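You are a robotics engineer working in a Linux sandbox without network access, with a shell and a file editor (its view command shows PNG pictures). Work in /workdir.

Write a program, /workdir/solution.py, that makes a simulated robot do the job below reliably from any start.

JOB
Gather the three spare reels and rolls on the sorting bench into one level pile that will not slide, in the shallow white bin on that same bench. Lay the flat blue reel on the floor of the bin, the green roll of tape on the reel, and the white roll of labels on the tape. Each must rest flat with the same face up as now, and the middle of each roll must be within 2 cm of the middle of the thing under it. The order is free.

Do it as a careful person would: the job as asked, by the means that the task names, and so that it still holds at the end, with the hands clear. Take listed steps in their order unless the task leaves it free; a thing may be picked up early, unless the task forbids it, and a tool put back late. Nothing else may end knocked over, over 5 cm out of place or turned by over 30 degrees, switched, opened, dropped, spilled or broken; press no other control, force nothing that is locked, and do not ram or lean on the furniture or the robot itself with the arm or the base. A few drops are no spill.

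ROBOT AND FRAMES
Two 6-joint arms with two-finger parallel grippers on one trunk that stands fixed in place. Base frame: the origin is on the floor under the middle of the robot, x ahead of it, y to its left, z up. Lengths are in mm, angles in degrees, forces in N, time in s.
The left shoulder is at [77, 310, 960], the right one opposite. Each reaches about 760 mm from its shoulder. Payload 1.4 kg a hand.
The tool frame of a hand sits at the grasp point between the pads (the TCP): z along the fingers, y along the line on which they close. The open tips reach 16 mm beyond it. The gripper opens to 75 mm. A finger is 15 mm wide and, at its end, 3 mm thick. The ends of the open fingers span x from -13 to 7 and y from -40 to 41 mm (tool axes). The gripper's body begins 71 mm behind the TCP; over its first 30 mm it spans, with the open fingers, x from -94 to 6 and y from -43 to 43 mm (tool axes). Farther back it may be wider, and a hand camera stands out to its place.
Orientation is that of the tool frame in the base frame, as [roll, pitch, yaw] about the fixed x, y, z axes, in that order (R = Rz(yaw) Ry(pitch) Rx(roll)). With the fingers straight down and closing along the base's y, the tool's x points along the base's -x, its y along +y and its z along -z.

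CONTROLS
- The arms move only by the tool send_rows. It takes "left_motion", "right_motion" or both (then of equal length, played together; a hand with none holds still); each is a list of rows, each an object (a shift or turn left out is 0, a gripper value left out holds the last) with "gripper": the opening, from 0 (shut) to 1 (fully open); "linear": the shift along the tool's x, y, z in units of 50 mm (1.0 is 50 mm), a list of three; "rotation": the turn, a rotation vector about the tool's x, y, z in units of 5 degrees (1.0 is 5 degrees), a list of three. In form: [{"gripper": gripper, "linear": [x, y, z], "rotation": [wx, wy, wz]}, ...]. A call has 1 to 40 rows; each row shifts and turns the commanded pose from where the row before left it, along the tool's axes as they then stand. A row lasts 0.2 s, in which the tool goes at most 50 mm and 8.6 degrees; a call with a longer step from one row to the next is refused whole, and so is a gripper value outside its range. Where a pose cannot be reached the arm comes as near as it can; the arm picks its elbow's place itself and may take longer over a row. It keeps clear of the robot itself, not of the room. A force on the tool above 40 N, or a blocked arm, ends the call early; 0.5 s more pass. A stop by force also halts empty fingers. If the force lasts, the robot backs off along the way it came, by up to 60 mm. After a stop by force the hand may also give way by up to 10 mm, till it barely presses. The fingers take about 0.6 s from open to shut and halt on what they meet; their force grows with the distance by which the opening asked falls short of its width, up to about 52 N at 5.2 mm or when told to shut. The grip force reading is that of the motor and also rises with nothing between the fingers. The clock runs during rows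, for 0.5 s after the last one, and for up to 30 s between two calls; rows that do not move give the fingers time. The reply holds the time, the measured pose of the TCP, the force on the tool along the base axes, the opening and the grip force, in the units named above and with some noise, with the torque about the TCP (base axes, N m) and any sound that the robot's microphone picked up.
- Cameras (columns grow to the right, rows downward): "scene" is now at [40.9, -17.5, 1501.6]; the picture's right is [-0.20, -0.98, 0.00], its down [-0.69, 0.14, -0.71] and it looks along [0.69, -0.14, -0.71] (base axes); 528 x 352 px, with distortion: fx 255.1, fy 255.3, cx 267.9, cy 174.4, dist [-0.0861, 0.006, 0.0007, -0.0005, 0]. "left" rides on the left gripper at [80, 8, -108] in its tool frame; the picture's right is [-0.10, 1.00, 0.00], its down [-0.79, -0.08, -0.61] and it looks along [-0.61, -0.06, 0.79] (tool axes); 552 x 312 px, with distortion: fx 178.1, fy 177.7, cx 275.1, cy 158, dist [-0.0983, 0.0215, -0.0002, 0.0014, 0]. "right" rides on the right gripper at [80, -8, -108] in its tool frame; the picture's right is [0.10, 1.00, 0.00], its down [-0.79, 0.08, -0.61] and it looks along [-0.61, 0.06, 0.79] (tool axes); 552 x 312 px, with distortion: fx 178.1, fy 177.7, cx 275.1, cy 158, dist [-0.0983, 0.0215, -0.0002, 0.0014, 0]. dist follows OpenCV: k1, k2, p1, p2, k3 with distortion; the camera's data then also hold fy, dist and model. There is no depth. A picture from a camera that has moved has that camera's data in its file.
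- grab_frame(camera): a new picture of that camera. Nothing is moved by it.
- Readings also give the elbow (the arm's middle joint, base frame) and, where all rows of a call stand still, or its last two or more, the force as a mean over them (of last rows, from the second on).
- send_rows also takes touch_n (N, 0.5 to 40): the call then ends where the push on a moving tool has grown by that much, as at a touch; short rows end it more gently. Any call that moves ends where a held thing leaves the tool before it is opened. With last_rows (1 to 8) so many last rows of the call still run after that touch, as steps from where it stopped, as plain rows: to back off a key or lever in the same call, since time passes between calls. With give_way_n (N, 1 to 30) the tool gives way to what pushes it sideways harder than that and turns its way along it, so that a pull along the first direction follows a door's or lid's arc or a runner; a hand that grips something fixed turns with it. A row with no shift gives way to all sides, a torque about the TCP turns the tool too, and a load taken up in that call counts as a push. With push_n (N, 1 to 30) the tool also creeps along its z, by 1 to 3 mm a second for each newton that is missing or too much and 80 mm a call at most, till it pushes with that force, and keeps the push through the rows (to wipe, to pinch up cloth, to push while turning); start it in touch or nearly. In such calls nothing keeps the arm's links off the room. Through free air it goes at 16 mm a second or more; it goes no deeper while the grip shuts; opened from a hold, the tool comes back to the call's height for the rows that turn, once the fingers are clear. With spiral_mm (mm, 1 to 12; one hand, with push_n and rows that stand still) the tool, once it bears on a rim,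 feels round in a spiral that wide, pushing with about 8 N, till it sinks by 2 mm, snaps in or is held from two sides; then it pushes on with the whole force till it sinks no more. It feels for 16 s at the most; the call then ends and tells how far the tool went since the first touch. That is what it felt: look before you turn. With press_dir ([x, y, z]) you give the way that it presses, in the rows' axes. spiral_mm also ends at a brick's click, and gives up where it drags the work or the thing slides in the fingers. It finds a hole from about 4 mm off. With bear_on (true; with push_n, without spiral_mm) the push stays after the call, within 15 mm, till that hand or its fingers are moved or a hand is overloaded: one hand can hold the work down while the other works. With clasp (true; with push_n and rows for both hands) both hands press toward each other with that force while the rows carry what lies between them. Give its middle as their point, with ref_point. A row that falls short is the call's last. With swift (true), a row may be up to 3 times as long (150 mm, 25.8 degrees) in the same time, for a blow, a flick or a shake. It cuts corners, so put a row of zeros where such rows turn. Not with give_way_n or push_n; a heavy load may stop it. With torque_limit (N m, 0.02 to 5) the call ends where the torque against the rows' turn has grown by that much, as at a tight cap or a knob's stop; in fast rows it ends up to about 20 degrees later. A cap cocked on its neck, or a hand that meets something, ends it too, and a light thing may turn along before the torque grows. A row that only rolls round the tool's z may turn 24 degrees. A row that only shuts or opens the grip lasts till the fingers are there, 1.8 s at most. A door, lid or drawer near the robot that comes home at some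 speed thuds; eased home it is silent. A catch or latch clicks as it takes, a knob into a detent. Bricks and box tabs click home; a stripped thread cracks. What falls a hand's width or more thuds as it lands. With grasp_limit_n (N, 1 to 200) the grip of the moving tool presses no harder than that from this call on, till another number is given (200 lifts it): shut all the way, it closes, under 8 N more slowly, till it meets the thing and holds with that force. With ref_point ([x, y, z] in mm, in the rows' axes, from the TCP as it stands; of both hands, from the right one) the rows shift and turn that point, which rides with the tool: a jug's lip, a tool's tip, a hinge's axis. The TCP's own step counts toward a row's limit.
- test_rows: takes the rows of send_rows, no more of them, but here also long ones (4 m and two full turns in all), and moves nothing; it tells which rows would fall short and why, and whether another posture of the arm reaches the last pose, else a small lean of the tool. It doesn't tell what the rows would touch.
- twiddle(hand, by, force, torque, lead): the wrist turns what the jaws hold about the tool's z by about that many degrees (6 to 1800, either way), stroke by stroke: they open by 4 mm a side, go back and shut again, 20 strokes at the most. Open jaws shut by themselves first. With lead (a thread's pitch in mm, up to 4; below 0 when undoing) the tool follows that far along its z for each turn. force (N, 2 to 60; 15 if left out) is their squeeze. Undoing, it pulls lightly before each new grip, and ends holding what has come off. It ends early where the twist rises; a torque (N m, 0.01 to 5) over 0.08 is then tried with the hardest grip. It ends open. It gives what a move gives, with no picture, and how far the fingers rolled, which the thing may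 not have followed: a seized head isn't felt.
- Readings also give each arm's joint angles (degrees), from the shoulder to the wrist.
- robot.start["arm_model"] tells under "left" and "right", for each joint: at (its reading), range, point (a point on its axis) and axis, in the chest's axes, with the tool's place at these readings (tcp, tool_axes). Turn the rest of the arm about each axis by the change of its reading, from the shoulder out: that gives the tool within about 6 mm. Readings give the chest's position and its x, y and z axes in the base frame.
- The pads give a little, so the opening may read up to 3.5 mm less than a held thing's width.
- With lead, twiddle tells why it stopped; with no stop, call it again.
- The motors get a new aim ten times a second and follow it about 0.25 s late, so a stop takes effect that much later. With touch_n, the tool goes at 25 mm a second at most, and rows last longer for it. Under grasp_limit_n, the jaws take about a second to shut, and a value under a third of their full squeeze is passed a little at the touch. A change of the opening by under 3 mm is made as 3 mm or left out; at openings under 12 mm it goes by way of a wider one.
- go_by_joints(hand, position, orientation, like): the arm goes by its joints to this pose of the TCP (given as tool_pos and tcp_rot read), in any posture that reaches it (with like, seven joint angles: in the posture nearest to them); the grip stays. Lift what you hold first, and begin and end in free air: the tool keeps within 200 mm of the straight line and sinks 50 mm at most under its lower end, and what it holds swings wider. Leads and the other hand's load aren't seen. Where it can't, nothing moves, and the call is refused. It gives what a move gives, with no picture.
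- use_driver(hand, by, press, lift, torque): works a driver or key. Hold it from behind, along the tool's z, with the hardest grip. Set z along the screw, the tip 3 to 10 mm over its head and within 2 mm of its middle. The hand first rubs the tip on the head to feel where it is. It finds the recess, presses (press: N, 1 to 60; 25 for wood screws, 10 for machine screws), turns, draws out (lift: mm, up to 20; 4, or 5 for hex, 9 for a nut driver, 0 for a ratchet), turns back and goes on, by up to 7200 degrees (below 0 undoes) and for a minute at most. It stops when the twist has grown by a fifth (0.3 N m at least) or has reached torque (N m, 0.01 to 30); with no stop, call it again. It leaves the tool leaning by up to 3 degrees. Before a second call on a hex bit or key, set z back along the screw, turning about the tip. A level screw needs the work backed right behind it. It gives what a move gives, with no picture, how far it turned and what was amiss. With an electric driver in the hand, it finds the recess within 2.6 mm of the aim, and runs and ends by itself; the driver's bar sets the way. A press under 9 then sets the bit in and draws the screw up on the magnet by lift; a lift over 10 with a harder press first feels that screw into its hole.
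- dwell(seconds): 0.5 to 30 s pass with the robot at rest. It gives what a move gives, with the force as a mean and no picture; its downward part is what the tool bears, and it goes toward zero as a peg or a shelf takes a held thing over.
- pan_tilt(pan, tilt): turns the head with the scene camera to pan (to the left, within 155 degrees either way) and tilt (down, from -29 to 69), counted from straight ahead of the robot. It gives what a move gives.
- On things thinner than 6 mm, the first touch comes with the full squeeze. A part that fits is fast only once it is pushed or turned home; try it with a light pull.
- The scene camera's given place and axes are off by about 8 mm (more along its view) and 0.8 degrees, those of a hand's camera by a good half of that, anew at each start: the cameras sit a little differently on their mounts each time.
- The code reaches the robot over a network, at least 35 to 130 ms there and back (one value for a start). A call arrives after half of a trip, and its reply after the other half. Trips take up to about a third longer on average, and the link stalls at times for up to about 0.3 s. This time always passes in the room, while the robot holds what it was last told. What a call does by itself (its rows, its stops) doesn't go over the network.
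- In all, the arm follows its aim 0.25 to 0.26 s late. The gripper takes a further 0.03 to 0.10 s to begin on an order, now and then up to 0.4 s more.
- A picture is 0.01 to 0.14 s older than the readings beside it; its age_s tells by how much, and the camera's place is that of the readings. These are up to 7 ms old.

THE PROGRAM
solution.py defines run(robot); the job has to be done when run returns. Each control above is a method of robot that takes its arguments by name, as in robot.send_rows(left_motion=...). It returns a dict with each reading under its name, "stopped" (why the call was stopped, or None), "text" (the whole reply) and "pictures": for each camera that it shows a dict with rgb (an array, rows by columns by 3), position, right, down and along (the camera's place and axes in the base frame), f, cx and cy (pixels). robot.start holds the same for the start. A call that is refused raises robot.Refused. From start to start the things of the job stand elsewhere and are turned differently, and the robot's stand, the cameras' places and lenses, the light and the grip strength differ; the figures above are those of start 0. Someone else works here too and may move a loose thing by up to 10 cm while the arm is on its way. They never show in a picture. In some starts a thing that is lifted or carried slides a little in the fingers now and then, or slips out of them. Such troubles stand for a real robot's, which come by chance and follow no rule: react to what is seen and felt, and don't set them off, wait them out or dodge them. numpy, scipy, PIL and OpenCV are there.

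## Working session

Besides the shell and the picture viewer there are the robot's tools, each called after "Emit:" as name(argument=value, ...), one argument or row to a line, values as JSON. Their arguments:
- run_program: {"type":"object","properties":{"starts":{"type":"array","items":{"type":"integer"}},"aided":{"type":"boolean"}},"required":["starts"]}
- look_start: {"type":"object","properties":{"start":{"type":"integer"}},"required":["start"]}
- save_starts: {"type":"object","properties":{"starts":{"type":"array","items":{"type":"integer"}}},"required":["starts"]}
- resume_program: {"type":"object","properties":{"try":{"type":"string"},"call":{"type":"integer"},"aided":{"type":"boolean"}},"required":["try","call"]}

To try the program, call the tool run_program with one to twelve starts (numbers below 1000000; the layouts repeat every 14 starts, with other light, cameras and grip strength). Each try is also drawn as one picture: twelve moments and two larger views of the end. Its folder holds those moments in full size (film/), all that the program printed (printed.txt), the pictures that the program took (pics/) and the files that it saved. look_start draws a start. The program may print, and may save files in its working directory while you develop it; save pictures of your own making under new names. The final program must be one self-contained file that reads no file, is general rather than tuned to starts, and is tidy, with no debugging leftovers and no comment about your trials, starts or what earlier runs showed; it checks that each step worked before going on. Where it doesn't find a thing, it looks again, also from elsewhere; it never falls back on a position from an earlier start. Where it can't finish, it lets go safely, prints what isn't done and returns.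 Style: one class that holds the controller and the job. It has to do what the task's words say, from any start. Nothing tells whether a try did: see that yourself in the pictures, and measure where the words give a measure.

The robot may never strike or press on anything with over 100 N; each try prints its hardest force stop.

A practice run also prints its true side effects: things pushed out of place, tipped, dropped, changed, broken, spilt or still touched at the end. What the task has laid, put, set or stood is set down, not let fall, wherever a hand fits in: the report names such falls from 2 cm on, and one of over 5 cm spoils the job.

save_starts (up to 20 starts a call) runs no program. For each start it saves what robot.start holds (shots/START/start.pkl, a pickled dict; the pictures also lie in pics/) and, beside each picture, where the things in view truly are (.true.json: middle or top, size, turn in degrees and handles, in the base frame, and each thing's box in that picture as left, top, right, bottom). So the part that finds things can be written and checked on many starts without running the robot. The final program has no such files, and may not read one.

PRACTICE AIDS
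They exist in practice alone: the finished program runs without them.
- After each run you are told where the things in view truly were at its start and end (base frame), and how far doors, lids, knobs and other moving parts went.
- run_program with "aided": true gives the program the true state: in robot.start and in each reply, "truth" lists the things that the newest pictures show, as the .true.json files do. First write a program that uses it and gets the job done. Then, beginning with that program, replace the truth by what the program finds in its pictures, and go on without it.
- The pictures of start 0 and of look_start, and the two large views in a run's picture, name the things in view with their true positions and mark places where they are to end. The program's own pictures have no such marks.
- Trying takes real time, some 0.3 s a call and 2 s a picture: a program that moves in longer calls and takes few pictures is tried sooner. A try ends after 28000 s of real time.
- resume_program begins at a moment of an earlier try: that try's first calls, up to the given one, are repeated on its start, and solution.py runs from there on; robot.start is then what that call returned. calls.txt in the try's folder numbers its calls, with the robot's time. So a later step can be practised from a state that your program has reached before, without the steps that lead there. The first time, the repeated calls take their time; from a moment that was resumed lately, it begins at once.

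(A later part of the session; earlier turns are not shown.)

View /tmp/z.png

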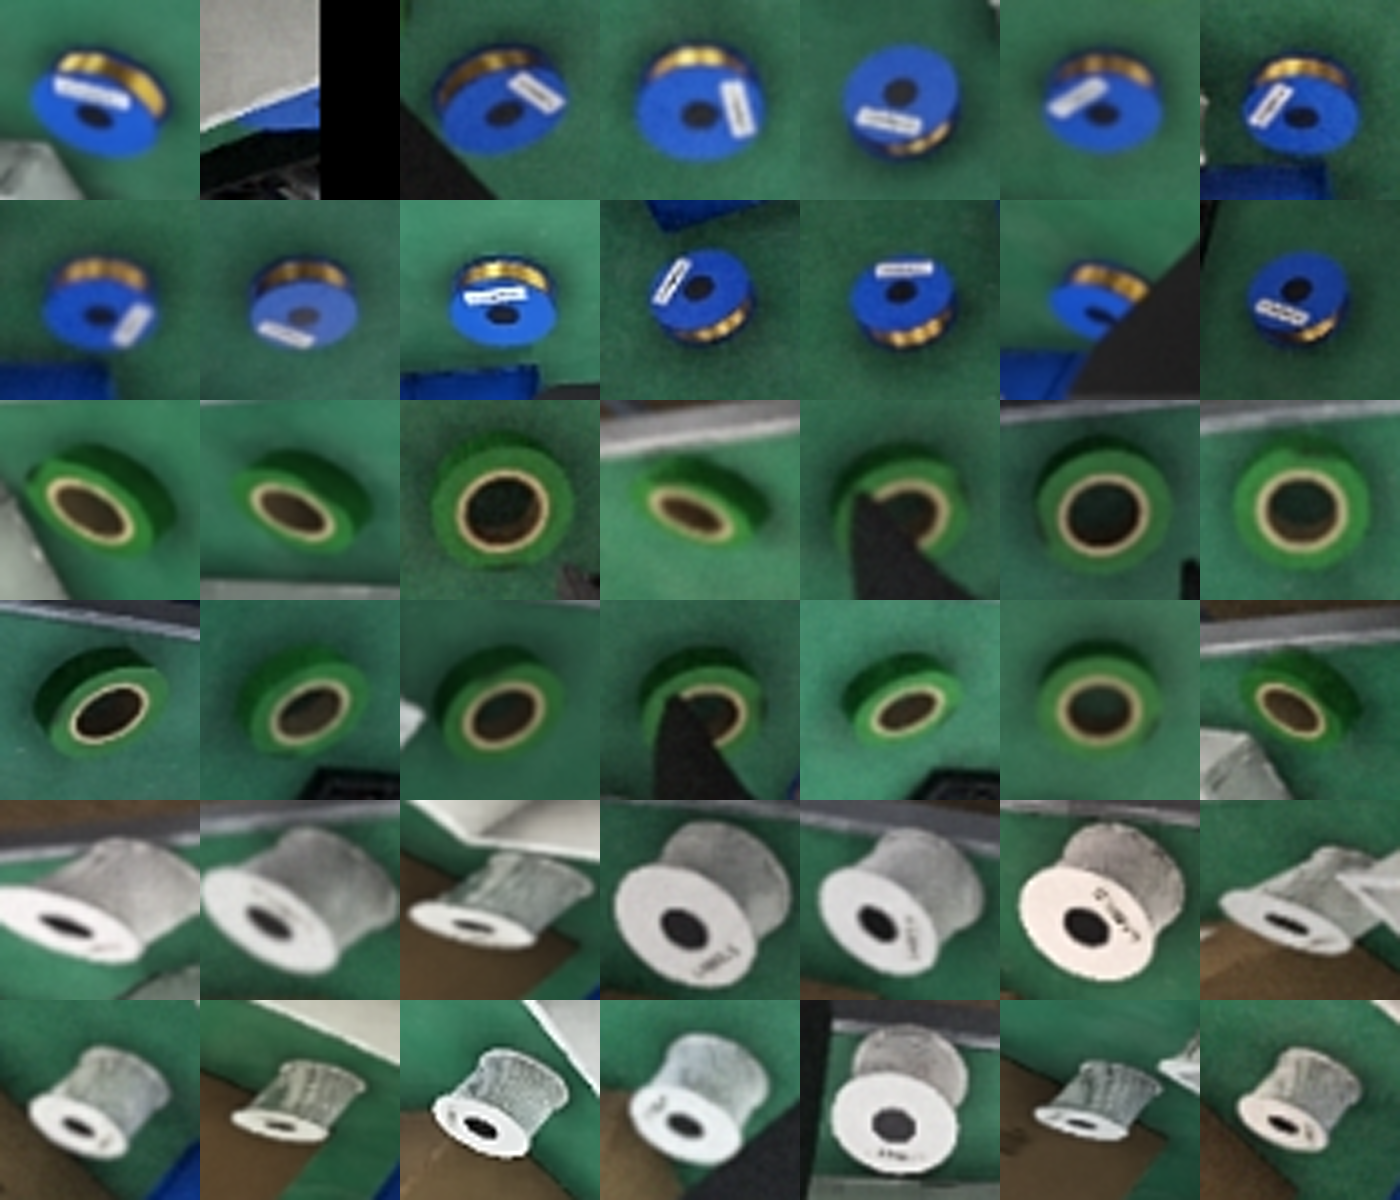

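View /tmp/h.png

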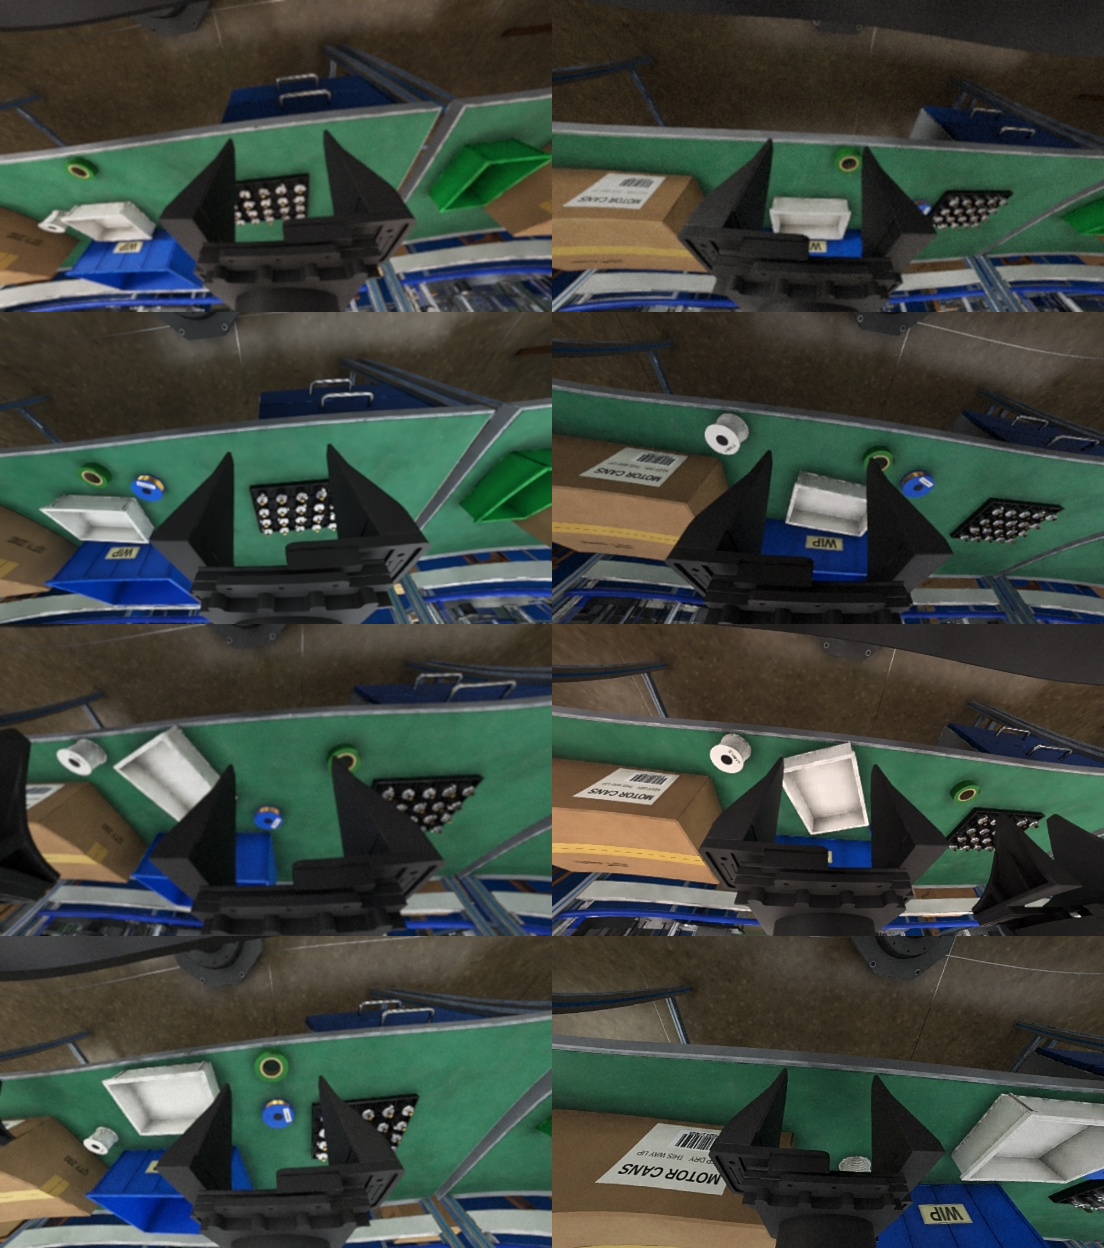

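```bash
cd /workdir; cat > /tmp/c.py <<'E'
import pickle,json,numpy as np
from scipy.spatial.transform import Rotation as Ro
np.set_printoptions(precision=3,suppress=True,linewidth=200)
for s in range(14):
    d=pickle.load(open(f'shots/{s}/start.pkl','rb'))
    for h in ['left','right']:
        R=Ro.from_euler('xyz',d[h+'_tcp_rot'],degrees=True).as_matrix(); p=np.array(d[h+'_tool_pos'])
        c=d['pictures'][h]
        print(s,h,(R.T@(c['position']-p)).round(1),R.T@c['along'],R.T@c['right'],c['f'],c['cx'],c['cy'],c['dist'][:2],c['rgb'].shape)
    c=d['pictures']['scene']; print('   scene',c['f'],c['cx'],c['cy'],c['dist'][:2],c['rgb'].shape)
E
python3 /tmp/c.py
```

```text
0 left [  79.4    7.7 -108.4] [-0.609 -0.061  0.791] [-0.097  0.995  0.002] 178.1 275.1 158.0 [-0.098  0.021] (312, 552, 3)
0 right [  80.3   -8.2 -106.9] [-0.609  0.059  0.791] [0.098 0.995 0.001] 178.1 275.1 158.0 [-0.098  0.021] (312, 552, 3)
   scene 255.1 267.9 174.4 [-0.086  0.006] (352, 528, 3)
1 left [  79.1    7.9 -108.2] [-0.609 -0.059  0.791] [-0.098  0.995 -0.001] 178.1 275.1 158.0 [-0.098  0.021] (312, 552, 3)
1 right [  80.6   -8.2 -107.1] [-0.609  0.06   0.791] [ 0.097  0.995 -0.001] 178.1 275.1 158.0 [-0.098  0.021] (312, 552, 3)
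   scene 267.5 267.9 174.4 [-0.086  0.006] (352, 528, 3)
2 left [  80.1    7.7 -108.5] [-0.609 -0.061  0.791] [-0.098  0.995  0.001] 178.1 275.1 158.0 [-0.098  0.021] (312, 552, 3)
2 right [  79.5   -7.3 -106.8] [-0.61  0.06  0.79] [ 0.098  0.995 -0.001] 178.1 275.1 158.0 [-0.098  0.021] (312, 552, 3)
   scene 289.1 267.9 174.4 [-0.086  0.006] (352, 528, 3)
3 left [  79.9    8.3 -108.3] [-0.61  -0.059  0.791] [-0.096  0.995  0.   ] 178.1 275.1 158.0 [-0.098  0.021] (312, 552, 3)
3 right [  79.9   -8.7 -106.5] [-0.61   0.061  0.79 ] [ 0.099  0.995 -0.   ] 178.1 275.1 158.0 [-0.098  0.021] (312, 552, 3)
   scene 312.9 267.9 174.4 [-0.086  0.006] (352, 528, 3)
4 left [  79.9    7.5 -108.4] [-0.609 -0.062  0.79 ] [-0.099  0.995  0.001] 178.1 275.1 158.0 [-0.098  0.021] (312, 552, 3)
4 right [  79.8   -7.3 -106.8] [-0.61   0.058  0.791] [0.096 0.995 0.001] 178.1 275.1 158.0 [-0.098  0.021] (312, 552, 3)
   scene 267.1 267.9 174.4 [-0.086  0.006] (352, 528, 3)
5 left [  79.6    7.6 -108.5] [-0.61  -0.058  0.791] [-0.098  0.995 -0.003] 178.1 275.1 158.0 [-0.098  0.021] (312, 552, 3)
5 right [  80.3   -7.6 -106.9] [-0.61   0.062  0.79 ] [ 0.098  0.995 -0.002] 178.1 275.1 158.0 [-0.098  0.021] (312, 552, 3)
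   scene 263.0 267.9 174.4 [-0.086  0.006] (352, 528, 3)
6 left [  79.3    8.4 -108.5] [-0.61 -0.06  0.79] [-0.098  0.995  0.   ] 178.1 275.1 158.0 [-0.098  0.021] (312, 552, 3)
6 right [  80.2   -8.4 -106.6] [-0.609  0.06   0.79 ] [0.098 0.995 0.   ] 178.1 275.1 158.0 [-0.098  0.021] (312, 552, 3)
   scene 248.2 267.9 174.4 [-0.086  0.006] (352, 528, 3)
7 left [  80.     8.  -108.3] [-0.608 -0.06   0.791] [-0.099  0.995 -0.001] 178.1 275.1 158.0 [-0.098  0.021] (312, 552, 3)
7 right [  79.6   -7.2 -106.9] [-0.609  0.06   0.791] [ 0.097  0.995 -0.   ] 178.1 275.1 158.0 [-0.098  0.021] (312, 552, 3)
   scene 259.6 267.9 174.4 [-0.086  0.006] (352, 528, 3)
8 left [  79.8    7.8 -108.3] [-0.608 -0.06   0.791] [-0.096  0.995  0.001] 178.1 275.1 158.0 [-0.098  0.021] (312, 552, 3)
8 right [  79.4   -7.4 -106.7] [-0.609  0.059  0.791] [0.097 0.995 0.001] 178.1 275.1 158.0 [-0.098  0.021] (312, 552, 3)
   scene 249.4 267.9 174.4 [-0.086  0.006] (352, 528, 3)
9 left [  79.4    7.6 -108.1] [-0.61 -0.06  0.79] [-0.097  0.995  0.001] 178.1 275.1 158.0 [-0.098  0.021] (312, 552, 3)
9 right [  80.3   -7.3 -107. ] [-0.609  0.059  0.791] [0.097 0.995 0.001] 178.1 275.1 158.0 [-0.098  0.021] (312, 552, 3)
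   scene 270.2 267.9 174.4 [-0.086  0.006] (352, 528, 3)
10 left [  79.5    7.9 -108.3] [-0.609 -0.059  0.791] [-0.097  0.995 -0.   ] 178.1 275.1 158.0 [-0.098  0.021] (312, 552, 3)
10 right [  80.4   -8.  -107.3] [-0.609  0.061  0.791] [ 0.099  0.995 -0.001] 178.1 275.1 158.0 [-0.098  0.021] (312, 552, 3)
   scene 254.5 267.9 174.4 [-0.086  0.006] (352, 528, 3)
11 left [  79.6    8.5 -108.8] [-0.61 -0.06  0.79] [-0.099  0.995  0.   ] 178.1 275.1 158.0 [-0.098  0.021] (312, 552, 3)
11 right [  80.2   -8.6 -106.4] [-0.611  0.059  0.79 ] [0.097 0.995 0.001] 178.1 275.1 158.0 [-0.098  0.021] (312, 552, 3)
   scene 300.2 267.9 174.4 [-0.086  0.006] (352, 528, 3)
12 left [  79.4    7.9 -108.4] [-0.609 -0.06   0.791] [-0.097  0.995  0.001] 178.1 275.1 158.0 [-0.098  0.021] (312, 552, 3)
12 right [  80.6   -8.2 -106.8] [-0.609  0.06   0.791] [0.098 0.995 0.   ] 178.1 275.1 158.0 [-0.098  0.021] (312, 552, 3)
   scene 308.7 267.9 174.4 [-0.086  0.006] (352, 528, 3)
13 left [  80.1    7.4 -108.6] [-0.61  -0.061  0.79 ] [-0.099  0.995  0.001] 178.1 275.1 158.0 [-0.098  0.021] (312, 552, 3)
13 right [  79.7   -6.9 -106.7] [-0.61   0.059  0.791] [0.097 0.995 0.001] 178.1 275.1 158.0 [-0.098  0.021] (312, 552, 3)
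   scene 295.3 267.9 174.4 [-0.086  0.006] (352, 528, 3)
```

Emit:
look_start(
  start=1,
)

```text
time: 0.0
left_tool_pos: [249.0, 473.7, 1019.3]
left_tcp_rot: [179.4, -0.2, -179.6]
left_contact_force: [0.5, 0.4, -0.2]
left_moment: [0.01, 0.01, 0.01]
left_finger_gap: 74.9
left_gripper_force: 0.1
left_joint angles: [-36.4, 4.4, 0.0, 91.1, 84.3, 90.6, -36.0]
left_elbow: [92.0, 323.7, 1222.9]
right_tool_pos: [263.7, -67.9, 1021.2]
right_tcp_rot: [179.8, -0.1, -179.9]
right_contact_force: [0.1, -0.9, -0.4]
right_moment: [0.04, 0.0, -0.03]
right_finger_gap: 74.9
right_gripper_force: 0.0
right_joint angles: [43.0, 15.7, 0.0, 77.2, 87.0, 89.8, 43.0]
right_elbow: [127.0, -238.1, 1214.1]
chest position: [-0.1, -0.0, 959.9]
chest axes: [[1.0, 0.0, 0.0], [0.0, 1.0, 0.0], [0.0, 0.0, 1.0]]
head pan, tilt: [1.2, 44.1]
pictures: runs/002_start1/pics/000_scene.png, runs/002_start1/pics/000_right.png, runs/002_start1/pics/000_left.png
```

```bash
cd /workdir; cat > /tmp/k.py <<'E'
import pickle,numpy as np
from scipy.spatial.transform import Rotation as Ro
from scipy.optimize import least_squares
np.set_printoptions(precision=1,suppress=True,linewidth=200)
d=pickle.load(open('shots/0/start.pkl','rb'))
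def fk(m,q,chest=np.array([0,0,960.])):
    R=np.eye(3);t=np.zeros(3); pts=[]
    for i in range(7):
        a=np.array(m['axis'][i]);p=np.array(m['point'][i])
        pts.append(R@p+t+chest)
        if np.linalg.norm(a)<.5: continue
        Ri=Ro.from_rotvec(a/np.linalg.norm(a)*np.radians(q[i]-m['at'][i])).as_matrix()
        t=R@(p-Ri@p)+t;R=R@Ri
    return R@np.array(m['tcp'])+t+chest,R@np.array(m['tool_axes']).T,pts
m=d['arm_model']['left']
for q in ([0,0,0,90,0,90,0],[0,0,0,90,90,90,0],[0,45,0,45,0,90,0],[0,90,0,2,0,90,0]):
    p,R,pts=fk(m,q);print(q,p,R.round(2).tolist(),np.array(pts).tolist())
for z in (835,880,950):
  for th in (-20,-10,0,10,20,25,30,35,40,45,50,55,60):
    rs=[]
    for q1 in np.arange(-30,118,1.):
        for q3 in np.arange(2,175,1.):
            q4=90-th-(q1+q3-90)
            if abs(q4)>88: continue
            a1=np.radians(q1);
            rs.append((q1,q3,q4))
    rs=np.array(rs)
    # planar model
    p0,R0,P=fk(m,[0,0,0,90,90,90,0])
    def rot(v,a): a=np.radians(a); return np.stack([v[0]*np.cos(a)+v[2]*np.sin(a),-v[0]*np.sin(a)+v[2]*np.cos(a)],1)
    X=np.array([P[1][0],P[1][2]])+rot(P[3]-P[1],rs[:,0])+rot(P[4]-P[3],rs[:,0]+rs[:,1]-90)+rot(p0-P[4],rs[:,0]*0-th)
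    ok=abs(X[:,1]-z)<3
    i=np.argmax(np.where(ok,X[:,0],-1e9))
    print(z,th,'r',X[ok,0].min().round()-60,X[ok,0].max().round()-60,rs[i])
E
python3 /tmp/k.py
```

```text
[0, 0, 0, 90, 0, 90, 0] [ 565.4  300.1 1240. ] [[0.0, -0.0, 1.0], [0.0, 1.0, 0.0], [-1.0, 0.0, 0.0]] [[60.0, 300.0, 919.1], [80.00847818879515, 299.9717056806214, 960.0], [80.0084781887951, 299.9717056806214, 960.0], [79.94192918583056, 299.9680302630129, 1224.0357656790488], [325.01049600223797, 300.0123830751731, 1284.0443949866753], [398.98057913573234, 300.00716339160283, 1323.4713752664134], [434.31527064722627, 300.05079911062523, 1284.0776235827825]]
[0, 0, 0, 90, 90, 90, 0] [ 281.   300.  1043.7] [[-1.0, 0.0, 0.0], [0.0, 1.0, 0.0], [-0.0, 0.0, -1.0]] [[60.0, 300.0, 919.1], [80.00847818879515, 299.9717056806214, 960.0], [80.0084781887951, 299.9717056806214, 960.0], [79.94192918583056, 299.9680302630129, 1224.0357656790488], [325.01049600223797, 300.0123830751731, 1284.0443949866753], [364.4374770643067, 300.00435663448286, 1210.0743125214817], [325.0437221984373, 300.0419203858374, 1174.739617581064]]
[0, 45, 0, 45, 0, 90, 0] [ 752.1  300.1 1162.7] [[0.0, -0.0, 1.0], [0.0, 1.0, 0.0], [-1.0, 0.0, 0.0]] [[60.0, 300.0, 919.1], [80.00847818879515, 299.9717056806214, 960.0], [80.00847818879515, 299.9717056806215, 960.0], [266.6629007959789, 299.98320204507854, 1146.7485378497313], [511.73146761238627, 300.0275548572388, 1206.7571671573578], [585.7015507458805, 300.02233517366847, 1246.1841474370958], [621.0362422573744, 300.06597089269087, 1206.790395753465]]
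[0, 90, 0, 2, 0, 90, 0] [829.7 300.1 959.1] [[-0.03, -0.0, 1.0], [0.0, 1.0, 0.0], [-1.0, 0.0, -0.03]] [[60.0, 300.0, 919.1], [80.00847818879515, 299.9717056806214, 960.0], [80.00847818879512, 299.9717056806215, 960.0], [344.0442432944409, 299.9894895705461, 960.0665493013864], [591.0577919139948, 300.0340004198018, 1011.4858532363833], [666.3587962357246, 300.0288888785899, 1048.3072970159387], [700.2971407033999, 300.0724111391569, 1007.7043798718928]]
835 -20 r -30.0 381.0 [63. 49. 88.]
835 -10 r 21.0 434.0 [69. 33. 88.]
835 0 r 68.0 479.0 [76. 16. 88.]
835 10 r 113.0 521.0 [77. 13. 80.]
835 20 r 153.0 564.0 [77. 14. 69.]
835 25 r 172.0 586.0 [78. 13. 64.]
835 30 r 190.0 608.0 [77. 17. 56.]
835 35 r 205.0 629.0 [79. 14. 52.]
835 40 r 217.0 650.0 [79. 17. 44.]
835 45 r 228.0 670.0 [82. 13. 40.]
835 50 r 236.0 688.0 [83. 14. 33.]
835 55 r 264.0 706.0 [85. 13. 27.]
835 60 r 288.0 722.0 [87. 13. 20.]
880 -20 r -4.0 351.0 [51. 61. 88.]
880 -10 r 42.0 411.0 [58. 44. 88.]
880 0 r 86.0 464.0 [66. 26. 88.]
880 10 r 130.0 508.0 [72. 13. 85.]
880 20 r 171.0 552.0 [73. 12. 75.]
880 25 r 191.0 574.0 [73. 13. 69.]
880 30 r 210.0 596.0 [74. 12. 64.]
880 35 r 226.0 618.0 [74. 14. 57.]
880 40 r 242.0 640.0 [75. 14. 51.]
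880 45 r 255.0 661.0 [77. 13. 45.]
880 50 r 264.0 681.0 [78. 14. 38.]
880 55 r 273.0 700.0 [80. 13. 32.]
880 60 r 275.0 717.0 [81. 15. 24.]
950 -20 r 26.0 266.0 [27. 85. 88.]
950 -10 r 55.0 346.0 [37. 65. 88.]
950 0 r 96.0 419.0 [48. 44. 88.]
950 10 r 138.0 477.0 [58. 24. 88.]
950 20 r 181.0 523.0 [64. 13. 83.]
950 25 r 202.0 546.0 [65. 12. 78.]
950 30 r 222.0 570.0 [65. 14. 71.]
950 35 r 241.0 594.0 [65. 16. 64.]
950 40 r 260.0 616.0 [68. 12. 60.]
950 45 r 276.0 640.0 [69. 13. 53.]
950 50 r 291.0 661.0 [71. 12. 47.]
950 55 r 303.0 682.0 [72. 13. 40.]
950 60 r 312.0 702.0 [74. 13. 33.]
```

```bash
cd /workdir; cat > solution.py <<'E'
import numpy as np, pickle
from scipy.spatial.transform import Rotation as Ro
def ori(az,tilt):
    return (Ro.from_euler('z',az,degrees=True)*Ro.from_euler('y',-tilt,degrees=True)).as_matrix()@np.diag([-1.,1,-1])
class C:
    def __init__(s,robot):
        s.r=robot; s.last=robot.start; s.log=[('start',robot.start)]
        s.cmd={h:s.pose(h) for h in ('left','right')}
    def pose(s,h):
        return np.array(s.last[h+'_tool_pos']),Ro.from_euler('xyz',s.last[h+'_tcp_rot'],degrees=True).as_matrix()
    def rows(s,h,p,R,step=40,g=None):
        p0,R0=s.cmd[h]; rv=Ro.from_matrix(R0.T@R).as_rotvec()
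        n=max(1,int(np.ceil(max(np.linalg.norm(p-p0)/step,np.degrees(np.linalg.norm(rv))/7))))
        out=[];Rc=R0
        for i in range(n):
            row={'linear':(Rc.T@(p-p0)/n/50).tolist(),'rotation':(np.degrees(rv)/n/5).tolist()}
            if g is not None: row['gripper']=g
            out.append(row); Rc=Rc@Ro.from_rotvec(rv/n).as_matrix()
        return out
    def move(s,h,p,R,step=40,g=None,**k):
        p=np.array(p,float)
        s.last=s.r.send_rows(**{h+'_motion':s.rows(h,p,R,step,g)},**k); s.cmd[h]=(p,R)
        pm,Rm=s.pose(h)
        print(h,'cmd',p.round(1),'err',(pm-p).round(1),'rot',np.degrees(Ro.from_matrix(Rm@R.T).as_rotvec()).round(1),'F',s.last[h+'_contact_force'],s.last['stopped'],'t',s.last['time'],'q',s.last[h+'_joint angles'],list(s.last.get('pictures',{})))
        s.log.append(('move',h,p,R,s.last))
    def grab(s,c):
        r=s.r.grab_frame(camera=c); s.log.append(('grab',c,r)); return r
def run(robot):
    c=C(robot)
    print(dir(robot))
    print(robot.start.get('truth'))
    print(robot.test_rows(left_motion=c.rows('left',np.array([800,300,1000.]),ori(0,0))))
    c.move('left',[300,520,1050],ori(30,10))
    print(c.last['text'])
    c.move('right',[300,-520,1100],ori(-30,10))
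    r=robot.pan_tilt(pan=0,tilt=52); print(r['text'],list(r['pictures']))
    r=c.grab('scene'); print(r['text'],list(r.keys()))
    for i in range(3): c.move('left',*c.cmd['left'])
    for i in range(6): c.move('left',c.cmd['left'][0]+[2,0,0],c.cmd['left'][1])
    for i in range(6): c.move('left',c.cmd['left'][0]+[0,-2,0],c.cmd['left'][1])
    for i in range(6): c.move('left',c.cmd['left'][0]+[0,2,0],c.cmd['left'][1])
    c.move('left',[550,250,980],ori(-6,35)); c.grab('left'); c.grab('scene')
    c.move('left',[650,210,950],ori(-9,50)); c.grab('left'); c.grab('scene')
    c.move('left',[680,203,900],ori(-9,50)); c.grab('left'); c.grab('scene')
    for i in range(6): c.move('left',c.cmd['left'][0]+[0,-2,0],c.cmd['left'][1])
    for i in range(6): c.move('left',c.cmd['left'][0]+[0,2,0],c.cmd['left'][1])
    for i in range(16):
        c.move('left',c.cmd['left'][0]+[0,0,-5],c.cmd['left'][1])
        if i%3==0: c.grab('left')
    c.grab('scene')
    pickle.dump(c.log,open('log.pkl','wb'))
E
```

```text
(no output)
```

Emit:
run_program(
  starts=[1],
  aided=true,
)

```text
start 1: the program ran to its end; ended at 47 s after 70 calls; force stops 0; side effects: none; picture: runs/003_start1/film.png
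truly, at the start (base frame, mm): terminal reel middle [739.0, 194.0, 831.0], turned 111.0 degrees; parts bin middle [510.0, -44.0, 845.0], turned 14.0 degrees; insulating tape middle [480.0, 179.0, 829.0], turned 87.0 degrees; label roll middle [637.0, -314.0, 842.0], turned -129.0 degrees; pinion motor middle [492.0, 493.0, 841.0], turned 64.0 degrees; pinion motor middle [488.0, 446.0, 841.0], turned 158.0 degrees; pinion motor middle [492.0, 402.0, 841.0], turned 57.0 degrees; pinion motor middle [493.0, 354.0, 841.0], turned 27.0 degrees; pinion motor middle [539.0, 490.0, 841.0], turned -58.0 degrees; pinion motor middle [538.0, 446.0, 841.0], turned 46.0 degrees; pinion motor middle [488.0, 309.0, 841.0], turned 166.0 degrees; pinion motor middle [536.0, 401.0, 841.0], turned 131.0 degrees; pinion motor middle [537.0, 355.0, 841.0], turned 96.0 degrees; parts tray middle [560.0, 400.0, 828.0], turned -90.0 degrees; pinion motor middle [582.0, 491.0, 841.0], turned -145.0 degrees; pinion motor middle [583.0, 448.0, 841.0], turned 117.0 degrees
truly, at the end (base frame, mm): terminal reel middle [780.0, 132.0, 831.0], turned 111.0 degrees; parts bin middle [510.0, -44.0, 845.0], turned 14.0 degrees; insulating tape middle [480.0, 179.0, 829.0], turned 87.0 degrees; label roll middle [637.0, -314.0, 842.0], turned -129.0 degrees; pinion motor middle [628.0, 306.0, 841.0], turned -103.0 degrees; pinion motor middle [582.0, 307.0, 841.0], turned -103.0 degrees; pinion motor middle [631.0, 353.0, 841.0], turned -44.0 degrees; pinion motor middle [539.0, 308.0, 841.0], turned 27.0 degrees; pinion motor middle [583.0, 353.0, 841.0], turned -122.0 degrees; pinion motor middle [627.0, 398.0, 841.0], turned -132.0 degrees; pinion motor middle [537.0, 355.0, 841.0],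 turned 96.0 degrees; pinion motor middle [488.0, 309.0, 841.0], turned 166.0 degrees; pinion motor middle [584.0, 401.0, 841.0], turned 80.0 degrees; parts tray middle [560.0, 400.0, 828.0], turned -90.0 degrees; pinion motor middle [493.0, 354.0, 841.0], turned 27.0 degrees; pinion motor middle [536.0, 401.0, 841.0], turned 131.0 degrees
ne t 33.7 q [9.3, 49.9, 0.0, 62.6, 17.3, 90.4, 0.3] []
left cmd [680. 203. 900.] err [ 0.2 -1.4  3.9] rot [ 0.  -0.2  0.2] F [-0.3, -0.8, 0.3] None t 34.5 q [9.0, 50.0, 0.0, 62.6, 17.2, 90.2, 0.1] []
left cmd [680. 203. 895.] err [ 1.2 -1.5  8.2] rot [-0.  -0.6  0.2] F [-0.1, 0.8, 2.5] None t 35.2 q [9.1, 49.9, 0.0, 63.0, 16.4, 90.2, 0.1] []
left cmd [680. 203. 890.] err [ 1.1 -1.6 10.9] rot [-0.1 -0.8  0.2] F [1.8, 0.0, 2.5] None t 36.0 q [9.1, 49.9, 0.0, 63.7, 15.6, 90.2, 0.1] []
left cmd [680. 203. 885.] err [ 0.7 -1.6 10.6] rot [-0.1 -0.8  0.2] F [-0.6, -0.5, 2.5] None t 36.8 q [9.1, 50.1, 0.0, 64.6, 14.5, 90.2, 0.1] []
left cmd [680. 203. 880.] err [ 1.  -1.7 10.1] rot [-0.  -0.7  0.2] F [-4.9, -0.7, 1.3] None t 37.6 q [9.1, 50.5, 0.0, 65.0, 13.7, 90.2, 0.1] []
left cmd [680. 203. 875.] err [ 1.2 -1.5 11.5] rot [-0.1 -0.8  0.2] F [0.0, -1.0, 2.3] None t 38.4 q [9.1, 50.7, 0.0, 65.6, 12.8, 90.2, 0.1] []
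left cmd [680. 203. 870.] err [ 1.3 -1.1 10.1] rot [-0.  -0.7  0.2] F [0.3, -0.3, 2.5] None t 39.1 q [9.0, 51.2, 0.0, 66.1, 11.9, 90.2, 0.1] []
left cmd [680. 203. 865.] err [ 1.6 -1.2 10.7] rot [-0.1 -0.8  0.2] F [-0.2, -0.3, 2.0] None t 39.9 q [9.0, 51.6, 0.0, 66.6, 11.1, 90.2, 0.1] []
left cmd [680. 203. 860.] err [ 1.3 -0.8 10.3] rot [-0.  -0.7  0.2] F [-7.5, 0.5, 1.3] None t 40.7 q [9.0, 51.8, 0.0, 67.3, 10.1, 90.1, 0.1] []
left cmd [680. 203. 855.] err [ 1.5 -0.5 10.9] rot [-0.1 -0.8  0.2] F [0.3, -0.7, 1.4] None t 41.5 q [9.0, 52.1, 0.0, 67.7, 9.3, 90.1, 0.0] []
left cmd [680. 203. 850.] err [ 1.6 -0.6 10.2] rot [-0.1 -0.8  0.2] F [2.5, -1.4, 2.0] None t 42.2 q [9.0, 52.6, 0.0, 68.3, 8.3, 90.1, 0.0] []
left cmd [680. 203. 845.] err [ 1.6 -0.7 10. ] rot [-0.  -0.7  0.2] F [-0.3, -0.1, 2.4] None t 43.1 q [9.0, 53.2, 0.0, 68.4, 7.8, 90.1, 0.0] []
left cmd [680. 203. 840.] err [ 2.1 -1.1  9.6] rot [-0.  -0.6  0.2] F [0.7, -0.7, 2.0] None t 43.8 q [9.0, 53.7, 0.0, 68.6, 7.1, 90.1, 0.0] []
left cmd [680. 203. 835.] err [ 2.4 -1.  10. ] rot [-0.  -0.7  0.2] F [-4.6, 0.4, 1.8] None t 44.6 q [9.0, 54.1, 0.0, 69.0, 6.1, 90.1, 0.0] []
left cmd [680. 203. 830.] err [ 2.6 -1.   9. ] rot [-0.  -0.6  0.2] F [-1.4, -1.1, 2.1] None t 45.4 q [9.0, 54.7, 0.0, 69.1, 5.6, 90.1, 0.0] []
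left cmd [680. 203. 825.] err [ 3.5 -1.  11.1] rot [-0.1 -0.8  0.2] F [0.3, -0.6, 1.8] None t 46.2 q [9.0, 55.2, 0.0, 69.2, 4.8, 90.1, 0.0] []
left cmd [680. 203. 820.] err [ 2.6 -1.3 10.5] rot [-0.  -0.7  0.2] F [-0.5, 0.3, 2.0] None t 46.9 q [9.0, 55.6, 0.0, 69.8, 3.9, 90.2, 0.0] []
```

```bash
cd /workdir; ls runs/003_start1 runs/003_start1/*/ | head -70; cut -c1-260 runs/003_start1/printed.txt | head -75
```

```text
runs/003_start1:
calls.txt
film
film.png
log.pkl
pics
printed.txt
solution.py

runs/003_start1/film/:
00_0s.png
01_4s.png
02_10s.png
03_20s.png
04_23s.png
05_24s.png
06_25s.png
07_31s.png
08_36s.png
09_47s.png
10_47s.png
11_47s.png

runs/003_start1/pics/:
000_left.json
000_left.png
000_right.json
000_right.png
000_scene.json
000_scene.png
005_scene.json
005_scene.png
031_left.json
031_left.png
032_scene.json
032_scene.png
034_left.json
034_left.png
035_scene.json
035_scene.png
037_left.json
037_left.png
038_scene.json
038_scene.png
053_left.json
053_left.png
058_left.json
058_left.png
062_left.json
062_left.png
067_left.json
067_left.png
071_left.json
071_left.png
076_left.json
076_left.png
077_scene.json
077_scene.png
['Refused', '__class__', '__delattr__', '__dict__', '__dir__', '__doc__', '__eq__', '__firstlineno__', '__format__', '__ge__', '__getattr__', '__getattribute__', '__getstate__', '__gt__', '__hash__', '__init__', '__init_subclass__', '__le__', '__lt__', '__modu
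[{'name': 'terminal reel', 'centre': [739.0, 194.0, 831.0], 'size': [70.0, 68.0, 22.0], 'yaw': 111.0, 'tilt': 0, 'foot_top_z': [820.0, 842.0]}, {'name': 'parts bin', 'centre': [510.0, -44.0, 845.0], 'size': [200.0, 140.0, 50.0], 'yaw': 14.0, 'tilt': 0, 'foot_t
{'stopped': None, 'text': 'left hand would fall short: row 4, 5, 6, 7, 8, 9, 10, 11, 12, 13, 14, 15 (row 4: joint 4 at its end (1 is at the shoulder); short by 37.0 mm and 0.0 degrees; no clear posture reaches the last pose from here)', 'left hand would fall s
left cmd [ 300.  520. 1050.] err [-1.8 -0.6  0.7] rot [ 0.4  0.2 -0.5] F [-1.8, -1.9, -0.6] None t 1.8 q [-41.9, 14.4, 0.0, 71.1, 84.7, 88.3, -12.3] []
time: 1.8
left_tool_pos: [298.2, 519.4, 1050.7]
left_tcp_rot: [179.5, 10.0, -150.6]
left_contact_force: [-1.8, -1.9, -0.6]
left_moment: [0.01, 0.03, -0.04]
left_finger_gap: 74.9
left_gripper_force: 0.1
left_joint angles: [-41.9, 14.4, 0.0, 71.1, 84.7, 88.3, -12.3]
left_elbow: [123.9, 357.0, 1215.9]
right_tool_pos: [263.7, -67.9, 1021.2]
right_tcp_rot: [179.8, -0.1, -179.9]
right_contact_force: [-0.5, -0.5, 0.6]
right_moment: [0.0, 0.02, 0.02]
right_finger_gap: 74.9
right_gripper_force: 0.1
right_joint angles: [43.0, 15.7, 0.0, 77.2, 87.0, 89.8, 43.0]
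right_elbow: [127.0, -238.1, 1214.1]
left joints allow a turn about the tool's z of: [110.0, -130.0]
chest position: [-0.1, -0.0, 959.9]
chest axes: [[1.0, 0.0, 0.0], [0.0, 1.0, 0.0], [0.0, 0.0, 1.0]]
head pan, tilt: [1.2, 44.1]
right cmd [ 300. -520. 1100.] err [-22.8 330.8 -58.2] rot [ 2.2  6.5 21.7] F [4.6, 1.8, 4.0] None t 3.1 q [22.9, 1.0, 0.0, 88.9, 87.4, 91.7, 31.1] []
time: 4.3
left_tool_pos: [298.1, 519.5, 1050.6]
left_tcp_rot: [179.6, 10.0, -150.5]
left_contact_force: [-1.5, -2.0, -1.4]
left_moment: [-0.02, 0.03, -0.06]
left_finger_gap: 74.9
left_gripper_force: 0.1
left_joint angles: [-41.9, 14.4, 0.0, 71.1, 84.7, 88.3, -12.3]
left_elbow: [123.9, 357.0, 1215.9]
right_tool_pos: [276.7, -189.4, 1041.3]
right_tcp_rot: [-179.9, 3.1, 171.8]
right_contact_force: [2.9, 2.0, 1.4]
right_moment: [0.04, -0.02, 0.01]
right_finger_gap: 74.9
right_gripper_force: 0.1
right_joint angles: [22.9, 1.0, 0.0, 89.1, 87.4, 91.7, 31.1]
right_elbow: [83.0, -290.0, 1223.9]
chest position: [-0.1, -0.0, 959.9]
chest axes: [[1.0, 0.0, 0.0], [0.0, 1.0, 0.0], [0.0, 0.0, 1.0]]
head pan, tilt: [0.0, 52.0] []
taken ['stopped', 'text', 'taken', 'truth', 'pictures']
left cmd [ 300.  520. 1050.] err [-1.9 -0.5  0.6] rot [ 0.3  0.2 -0.4] F [-1.4, -1.6, -1.5] None t 5.1 q [-41.9, 14.4, 0.0, 71.1, 84.7, 88.3, -12.3] []
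left cmd [ 300.  520. 1050.] err [-1.9 -0.5  0.6] rot [ 0.3  0.2 -0.4] F [-1.0, -1.4, -1.9] None t 5.9 q [-41.9, 14.4, 0.0, 71.1, 84.7, 88.3, -12.3] []
left cmd [ 300.  520. 1050.] err [-1.9 -0.5  0.6] rot [ 0.3  0.2 -0.4] F [-0.7, -1.3, -2.0] None t 6.6 q [-41.9, 14.4, 0.0, 71.1, 84.7, 88.3, -12.3] []
left cmd [ 302.  520. 1050.] err [-2.8 -1.2  0.4] rot [ 0.3  0.2 -0.3] F [-3.2, -2.2, -2.9] None t 7.4 q [-41.8, 14.5, 0.0, 71.0, 84.7, 88.3, -12.0] []
left cmd [ 304.  520. 1050.] err [-3.1 -0.3  0. ] rot [ 0.2  0.2 -0.1] F [-3.0, -1.4, -3.2] None t 8.2 q [-41.7, 14.9, 0.0, 70.5, 84.7, 88.3, -11.7] []
left cmd [ 306.  520. 1050.] err [-2.3  0.8  0.6] rot [ 0.4 -0.  -0.1] F [-3.4, -2.5, -2.7] None t 8.9 q [-41.5, 15.4, 0.0, 69.7, 84.8, 88.3, -11.5] []
left cmd [ 308.  520. 1050.] err [-2.   1.5  1.3] rot [ 0.4 -0.1 -0.1] F [-3.6, -2.9, -4.6] None t 9.7 q [-41.3, 15.8, 0.0, 69.1, 84.9, 88.3, -11.4] []
left cmd [ 310.  520. 1050.] err [-2.7  0.4  1. ] rot [ 0.4 -0.1 -0.1] F [-4.2, -3.2, -3.8] None t 10.4 q [-41.1, 16.0, 0.0, 68.9, 84.9, 88.3, -11.1] []
left cmd [ 312.  520. 1050.] err [-2.1  1.3  0.7] rot [ 0.5 -0.2 -0.1] F [-4.4, -3.0, -2.8] None t 11.2 q [-40.9, 16.5, 0.0, 68.4, 85.0, 88.3, -11.0] []
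left cmd [ 312.  518. 1050.] err [-1.1  1.6  0.7] rot [ 0.4 -0.2 -0.2] F [0.6, 1.3, 1.7] None t 11.9 q [-40.6, 16.4, 0.0, 68.4, 84.9, 88.3, -10.7] []
left cmd [ 312.  516. 1050.] err [0.5 1.9 0.6] rot [ 0.4 -0.2 -0.3] F [1.3, 2.1, 1.5] None t 12.7 q [-40.3, 16.4, 0.0, 68.4, 84.9, 88.3, -10.4] []
left cmd [ 312.  514. 1050.] err [ 0.1  1.3 -2. ] rot [-0.1  0.2 -0.2] F [3.5, 2.5, 1.9] None t 13.5 q [-40.0, 16.4, 0.0, 69.1, 84.9, 88.3, -10.1] []
left cmd [ 312.  512. 1050.] err [ 0.9  2.  -2. ] rot [-0.1  0.3 -0.2] F [3.9, 2.7, 3.1] None t 14.2 q [-39.8, 16.4, 0.0, 69.1, 84.9, 88.3, -9.9] []
left cmd [ 312.  510. 1050.] err [-0.2  1.1 -2.3] rot [-0.3  0.3 -0.2] F [3.0, 2.8, 1.7] None t 15.0 q [-39.6, 15.9, 0.0, 69.8, 84.9, 88.3, -9.6] []
left cmd [ 312.  508. 1050.] err [ 0.6  1.8 -2. ] rot [-0.3  0.3 -0.2] F [3.4, 2.8, 1.6] None t 15.7 q [-39.3, 15.8, 0.0, 69.9, 84.9, 88.3, -9.3] []
left cmd [ 312.  510. 1050.] err [ 0.4  0.1 -2. ] rot [-0.3  0.3 -0.1] F [2.9, 2.0, 2.7] None t 16.5 q [-39.4, 15.8, 0.0, 69.9, 84.9, 88.3, -9.4] []
left cmd [ 312.  512. 1050.] err [-0.4 -1.1 -2. ] rot [-0.3  0.3 -0. ] F [0.7, 0.5, 0.5] None t 17.3 q [-39.5, 15.8, 0.0, 69.9, 84.9, 88.3, -9.4] []
left cmd [ 312.  514. 1050.] err [-0.7 -2.4 -1.8] rot [-0.3  0.3 -0. ] F [-1.9, -3.2, -2.5] None t 18.0 q [-39.7, 15.8, 0.0, 69.8, 84.9, 88.3, -9.6] []
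left cmd [ 312.  516. 1050.] err [-0.7 -1.8  0.6] rot [ 0.2 -0.1  0. ] F [-3.4, -3.1, -2.2] None t 18.8 q [-40.0, 15.8, 0.0, 69.2, 84.9, 88.3, -9.9] []
left cmd [ 312.  518. 1050.] err [-1.2 -2.2  0.6] rot [ 0.2 -0.1  0. ] F [-3.0, -2.7, -2.9] None t 19.5 q [-40.2, 16.0, 0.0, 69.0, 84.9, 88.3, -10.1] []
left cmd [ 312.  520. 1050.] err [-0.2 -2.3  1.2] rot [ 0.2 -0.2 -0.1] F [-5.7, -6.1, -5.9] None t 20.3 q [-40.4, 16.4, 0.0, 68.4, 85.0, 88.3, -10.3] []
left cmd [550. 250. 980.] err [-4.3  0.4  2. ] rot [-0.3  0.3 -0. ] F [-5.0, 0.3, -1.3] None t 22.9 q [5.7, 25.9, 0.0, 76.2, 43.1, 89.6, -0.1] []
left cmd [650. 210. 950.] err [-2.8  3.1  3.7] rot [-0.1  0.2  0.1] F [-10.7, 1.6, -2.2] None t 24.2 q [8.3, 39.3, 0.0, 69.5, 21.5, 89.6, -0.2] []
left cmd [680. 203. 900.] err [-3.2  3.2  1.7] rot [-0.1  0.5  0. ] F [-10.5, 0.8, -0.9] None t 25.2 q [8.5, 49.5, 0.0, 63.3, 17.6, 89.6, -0.2] []
left cmd [680. 201. 900.] err [-3.1  3.2  2.3] rot [-0.   0.4 -0.1] F [-7.1, 1.3, -0.6] None t 26.1 q [8.8, 49.5, 0.0, 63.4, 17.5, 89.7, -0.2] []
left cmd [680. 199. 900.] err [-1.8  2.6  3.3] rot [ 0.1  0.2 -0.2] F [-5.7, 1.1, 0.0] None t 26.9 q [9.0, 49.6, 0.0, 63.0, 17.5, 89.9, -0.1] []
left cmd [680. 197. 900.] err [-2.5  2.3  3.3] rot [ 0.1  0.2 -0.3] F [-5.2, 1.3, 0.6] None t 27.6 q [9.3, 49.6, 0.0, 63.0, 17.5, 90.1, -0.1] []
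left cmd [680. 195. 900.] err [-2.4  1.5  3.3] rot [ 0.1  0.2 -0.3] F [-11.7, 3.8, -1.5] None t 28.4 q [9.6, 49.8, 0.0, 62.8, 17.6, 90.2, 0.1] []
```

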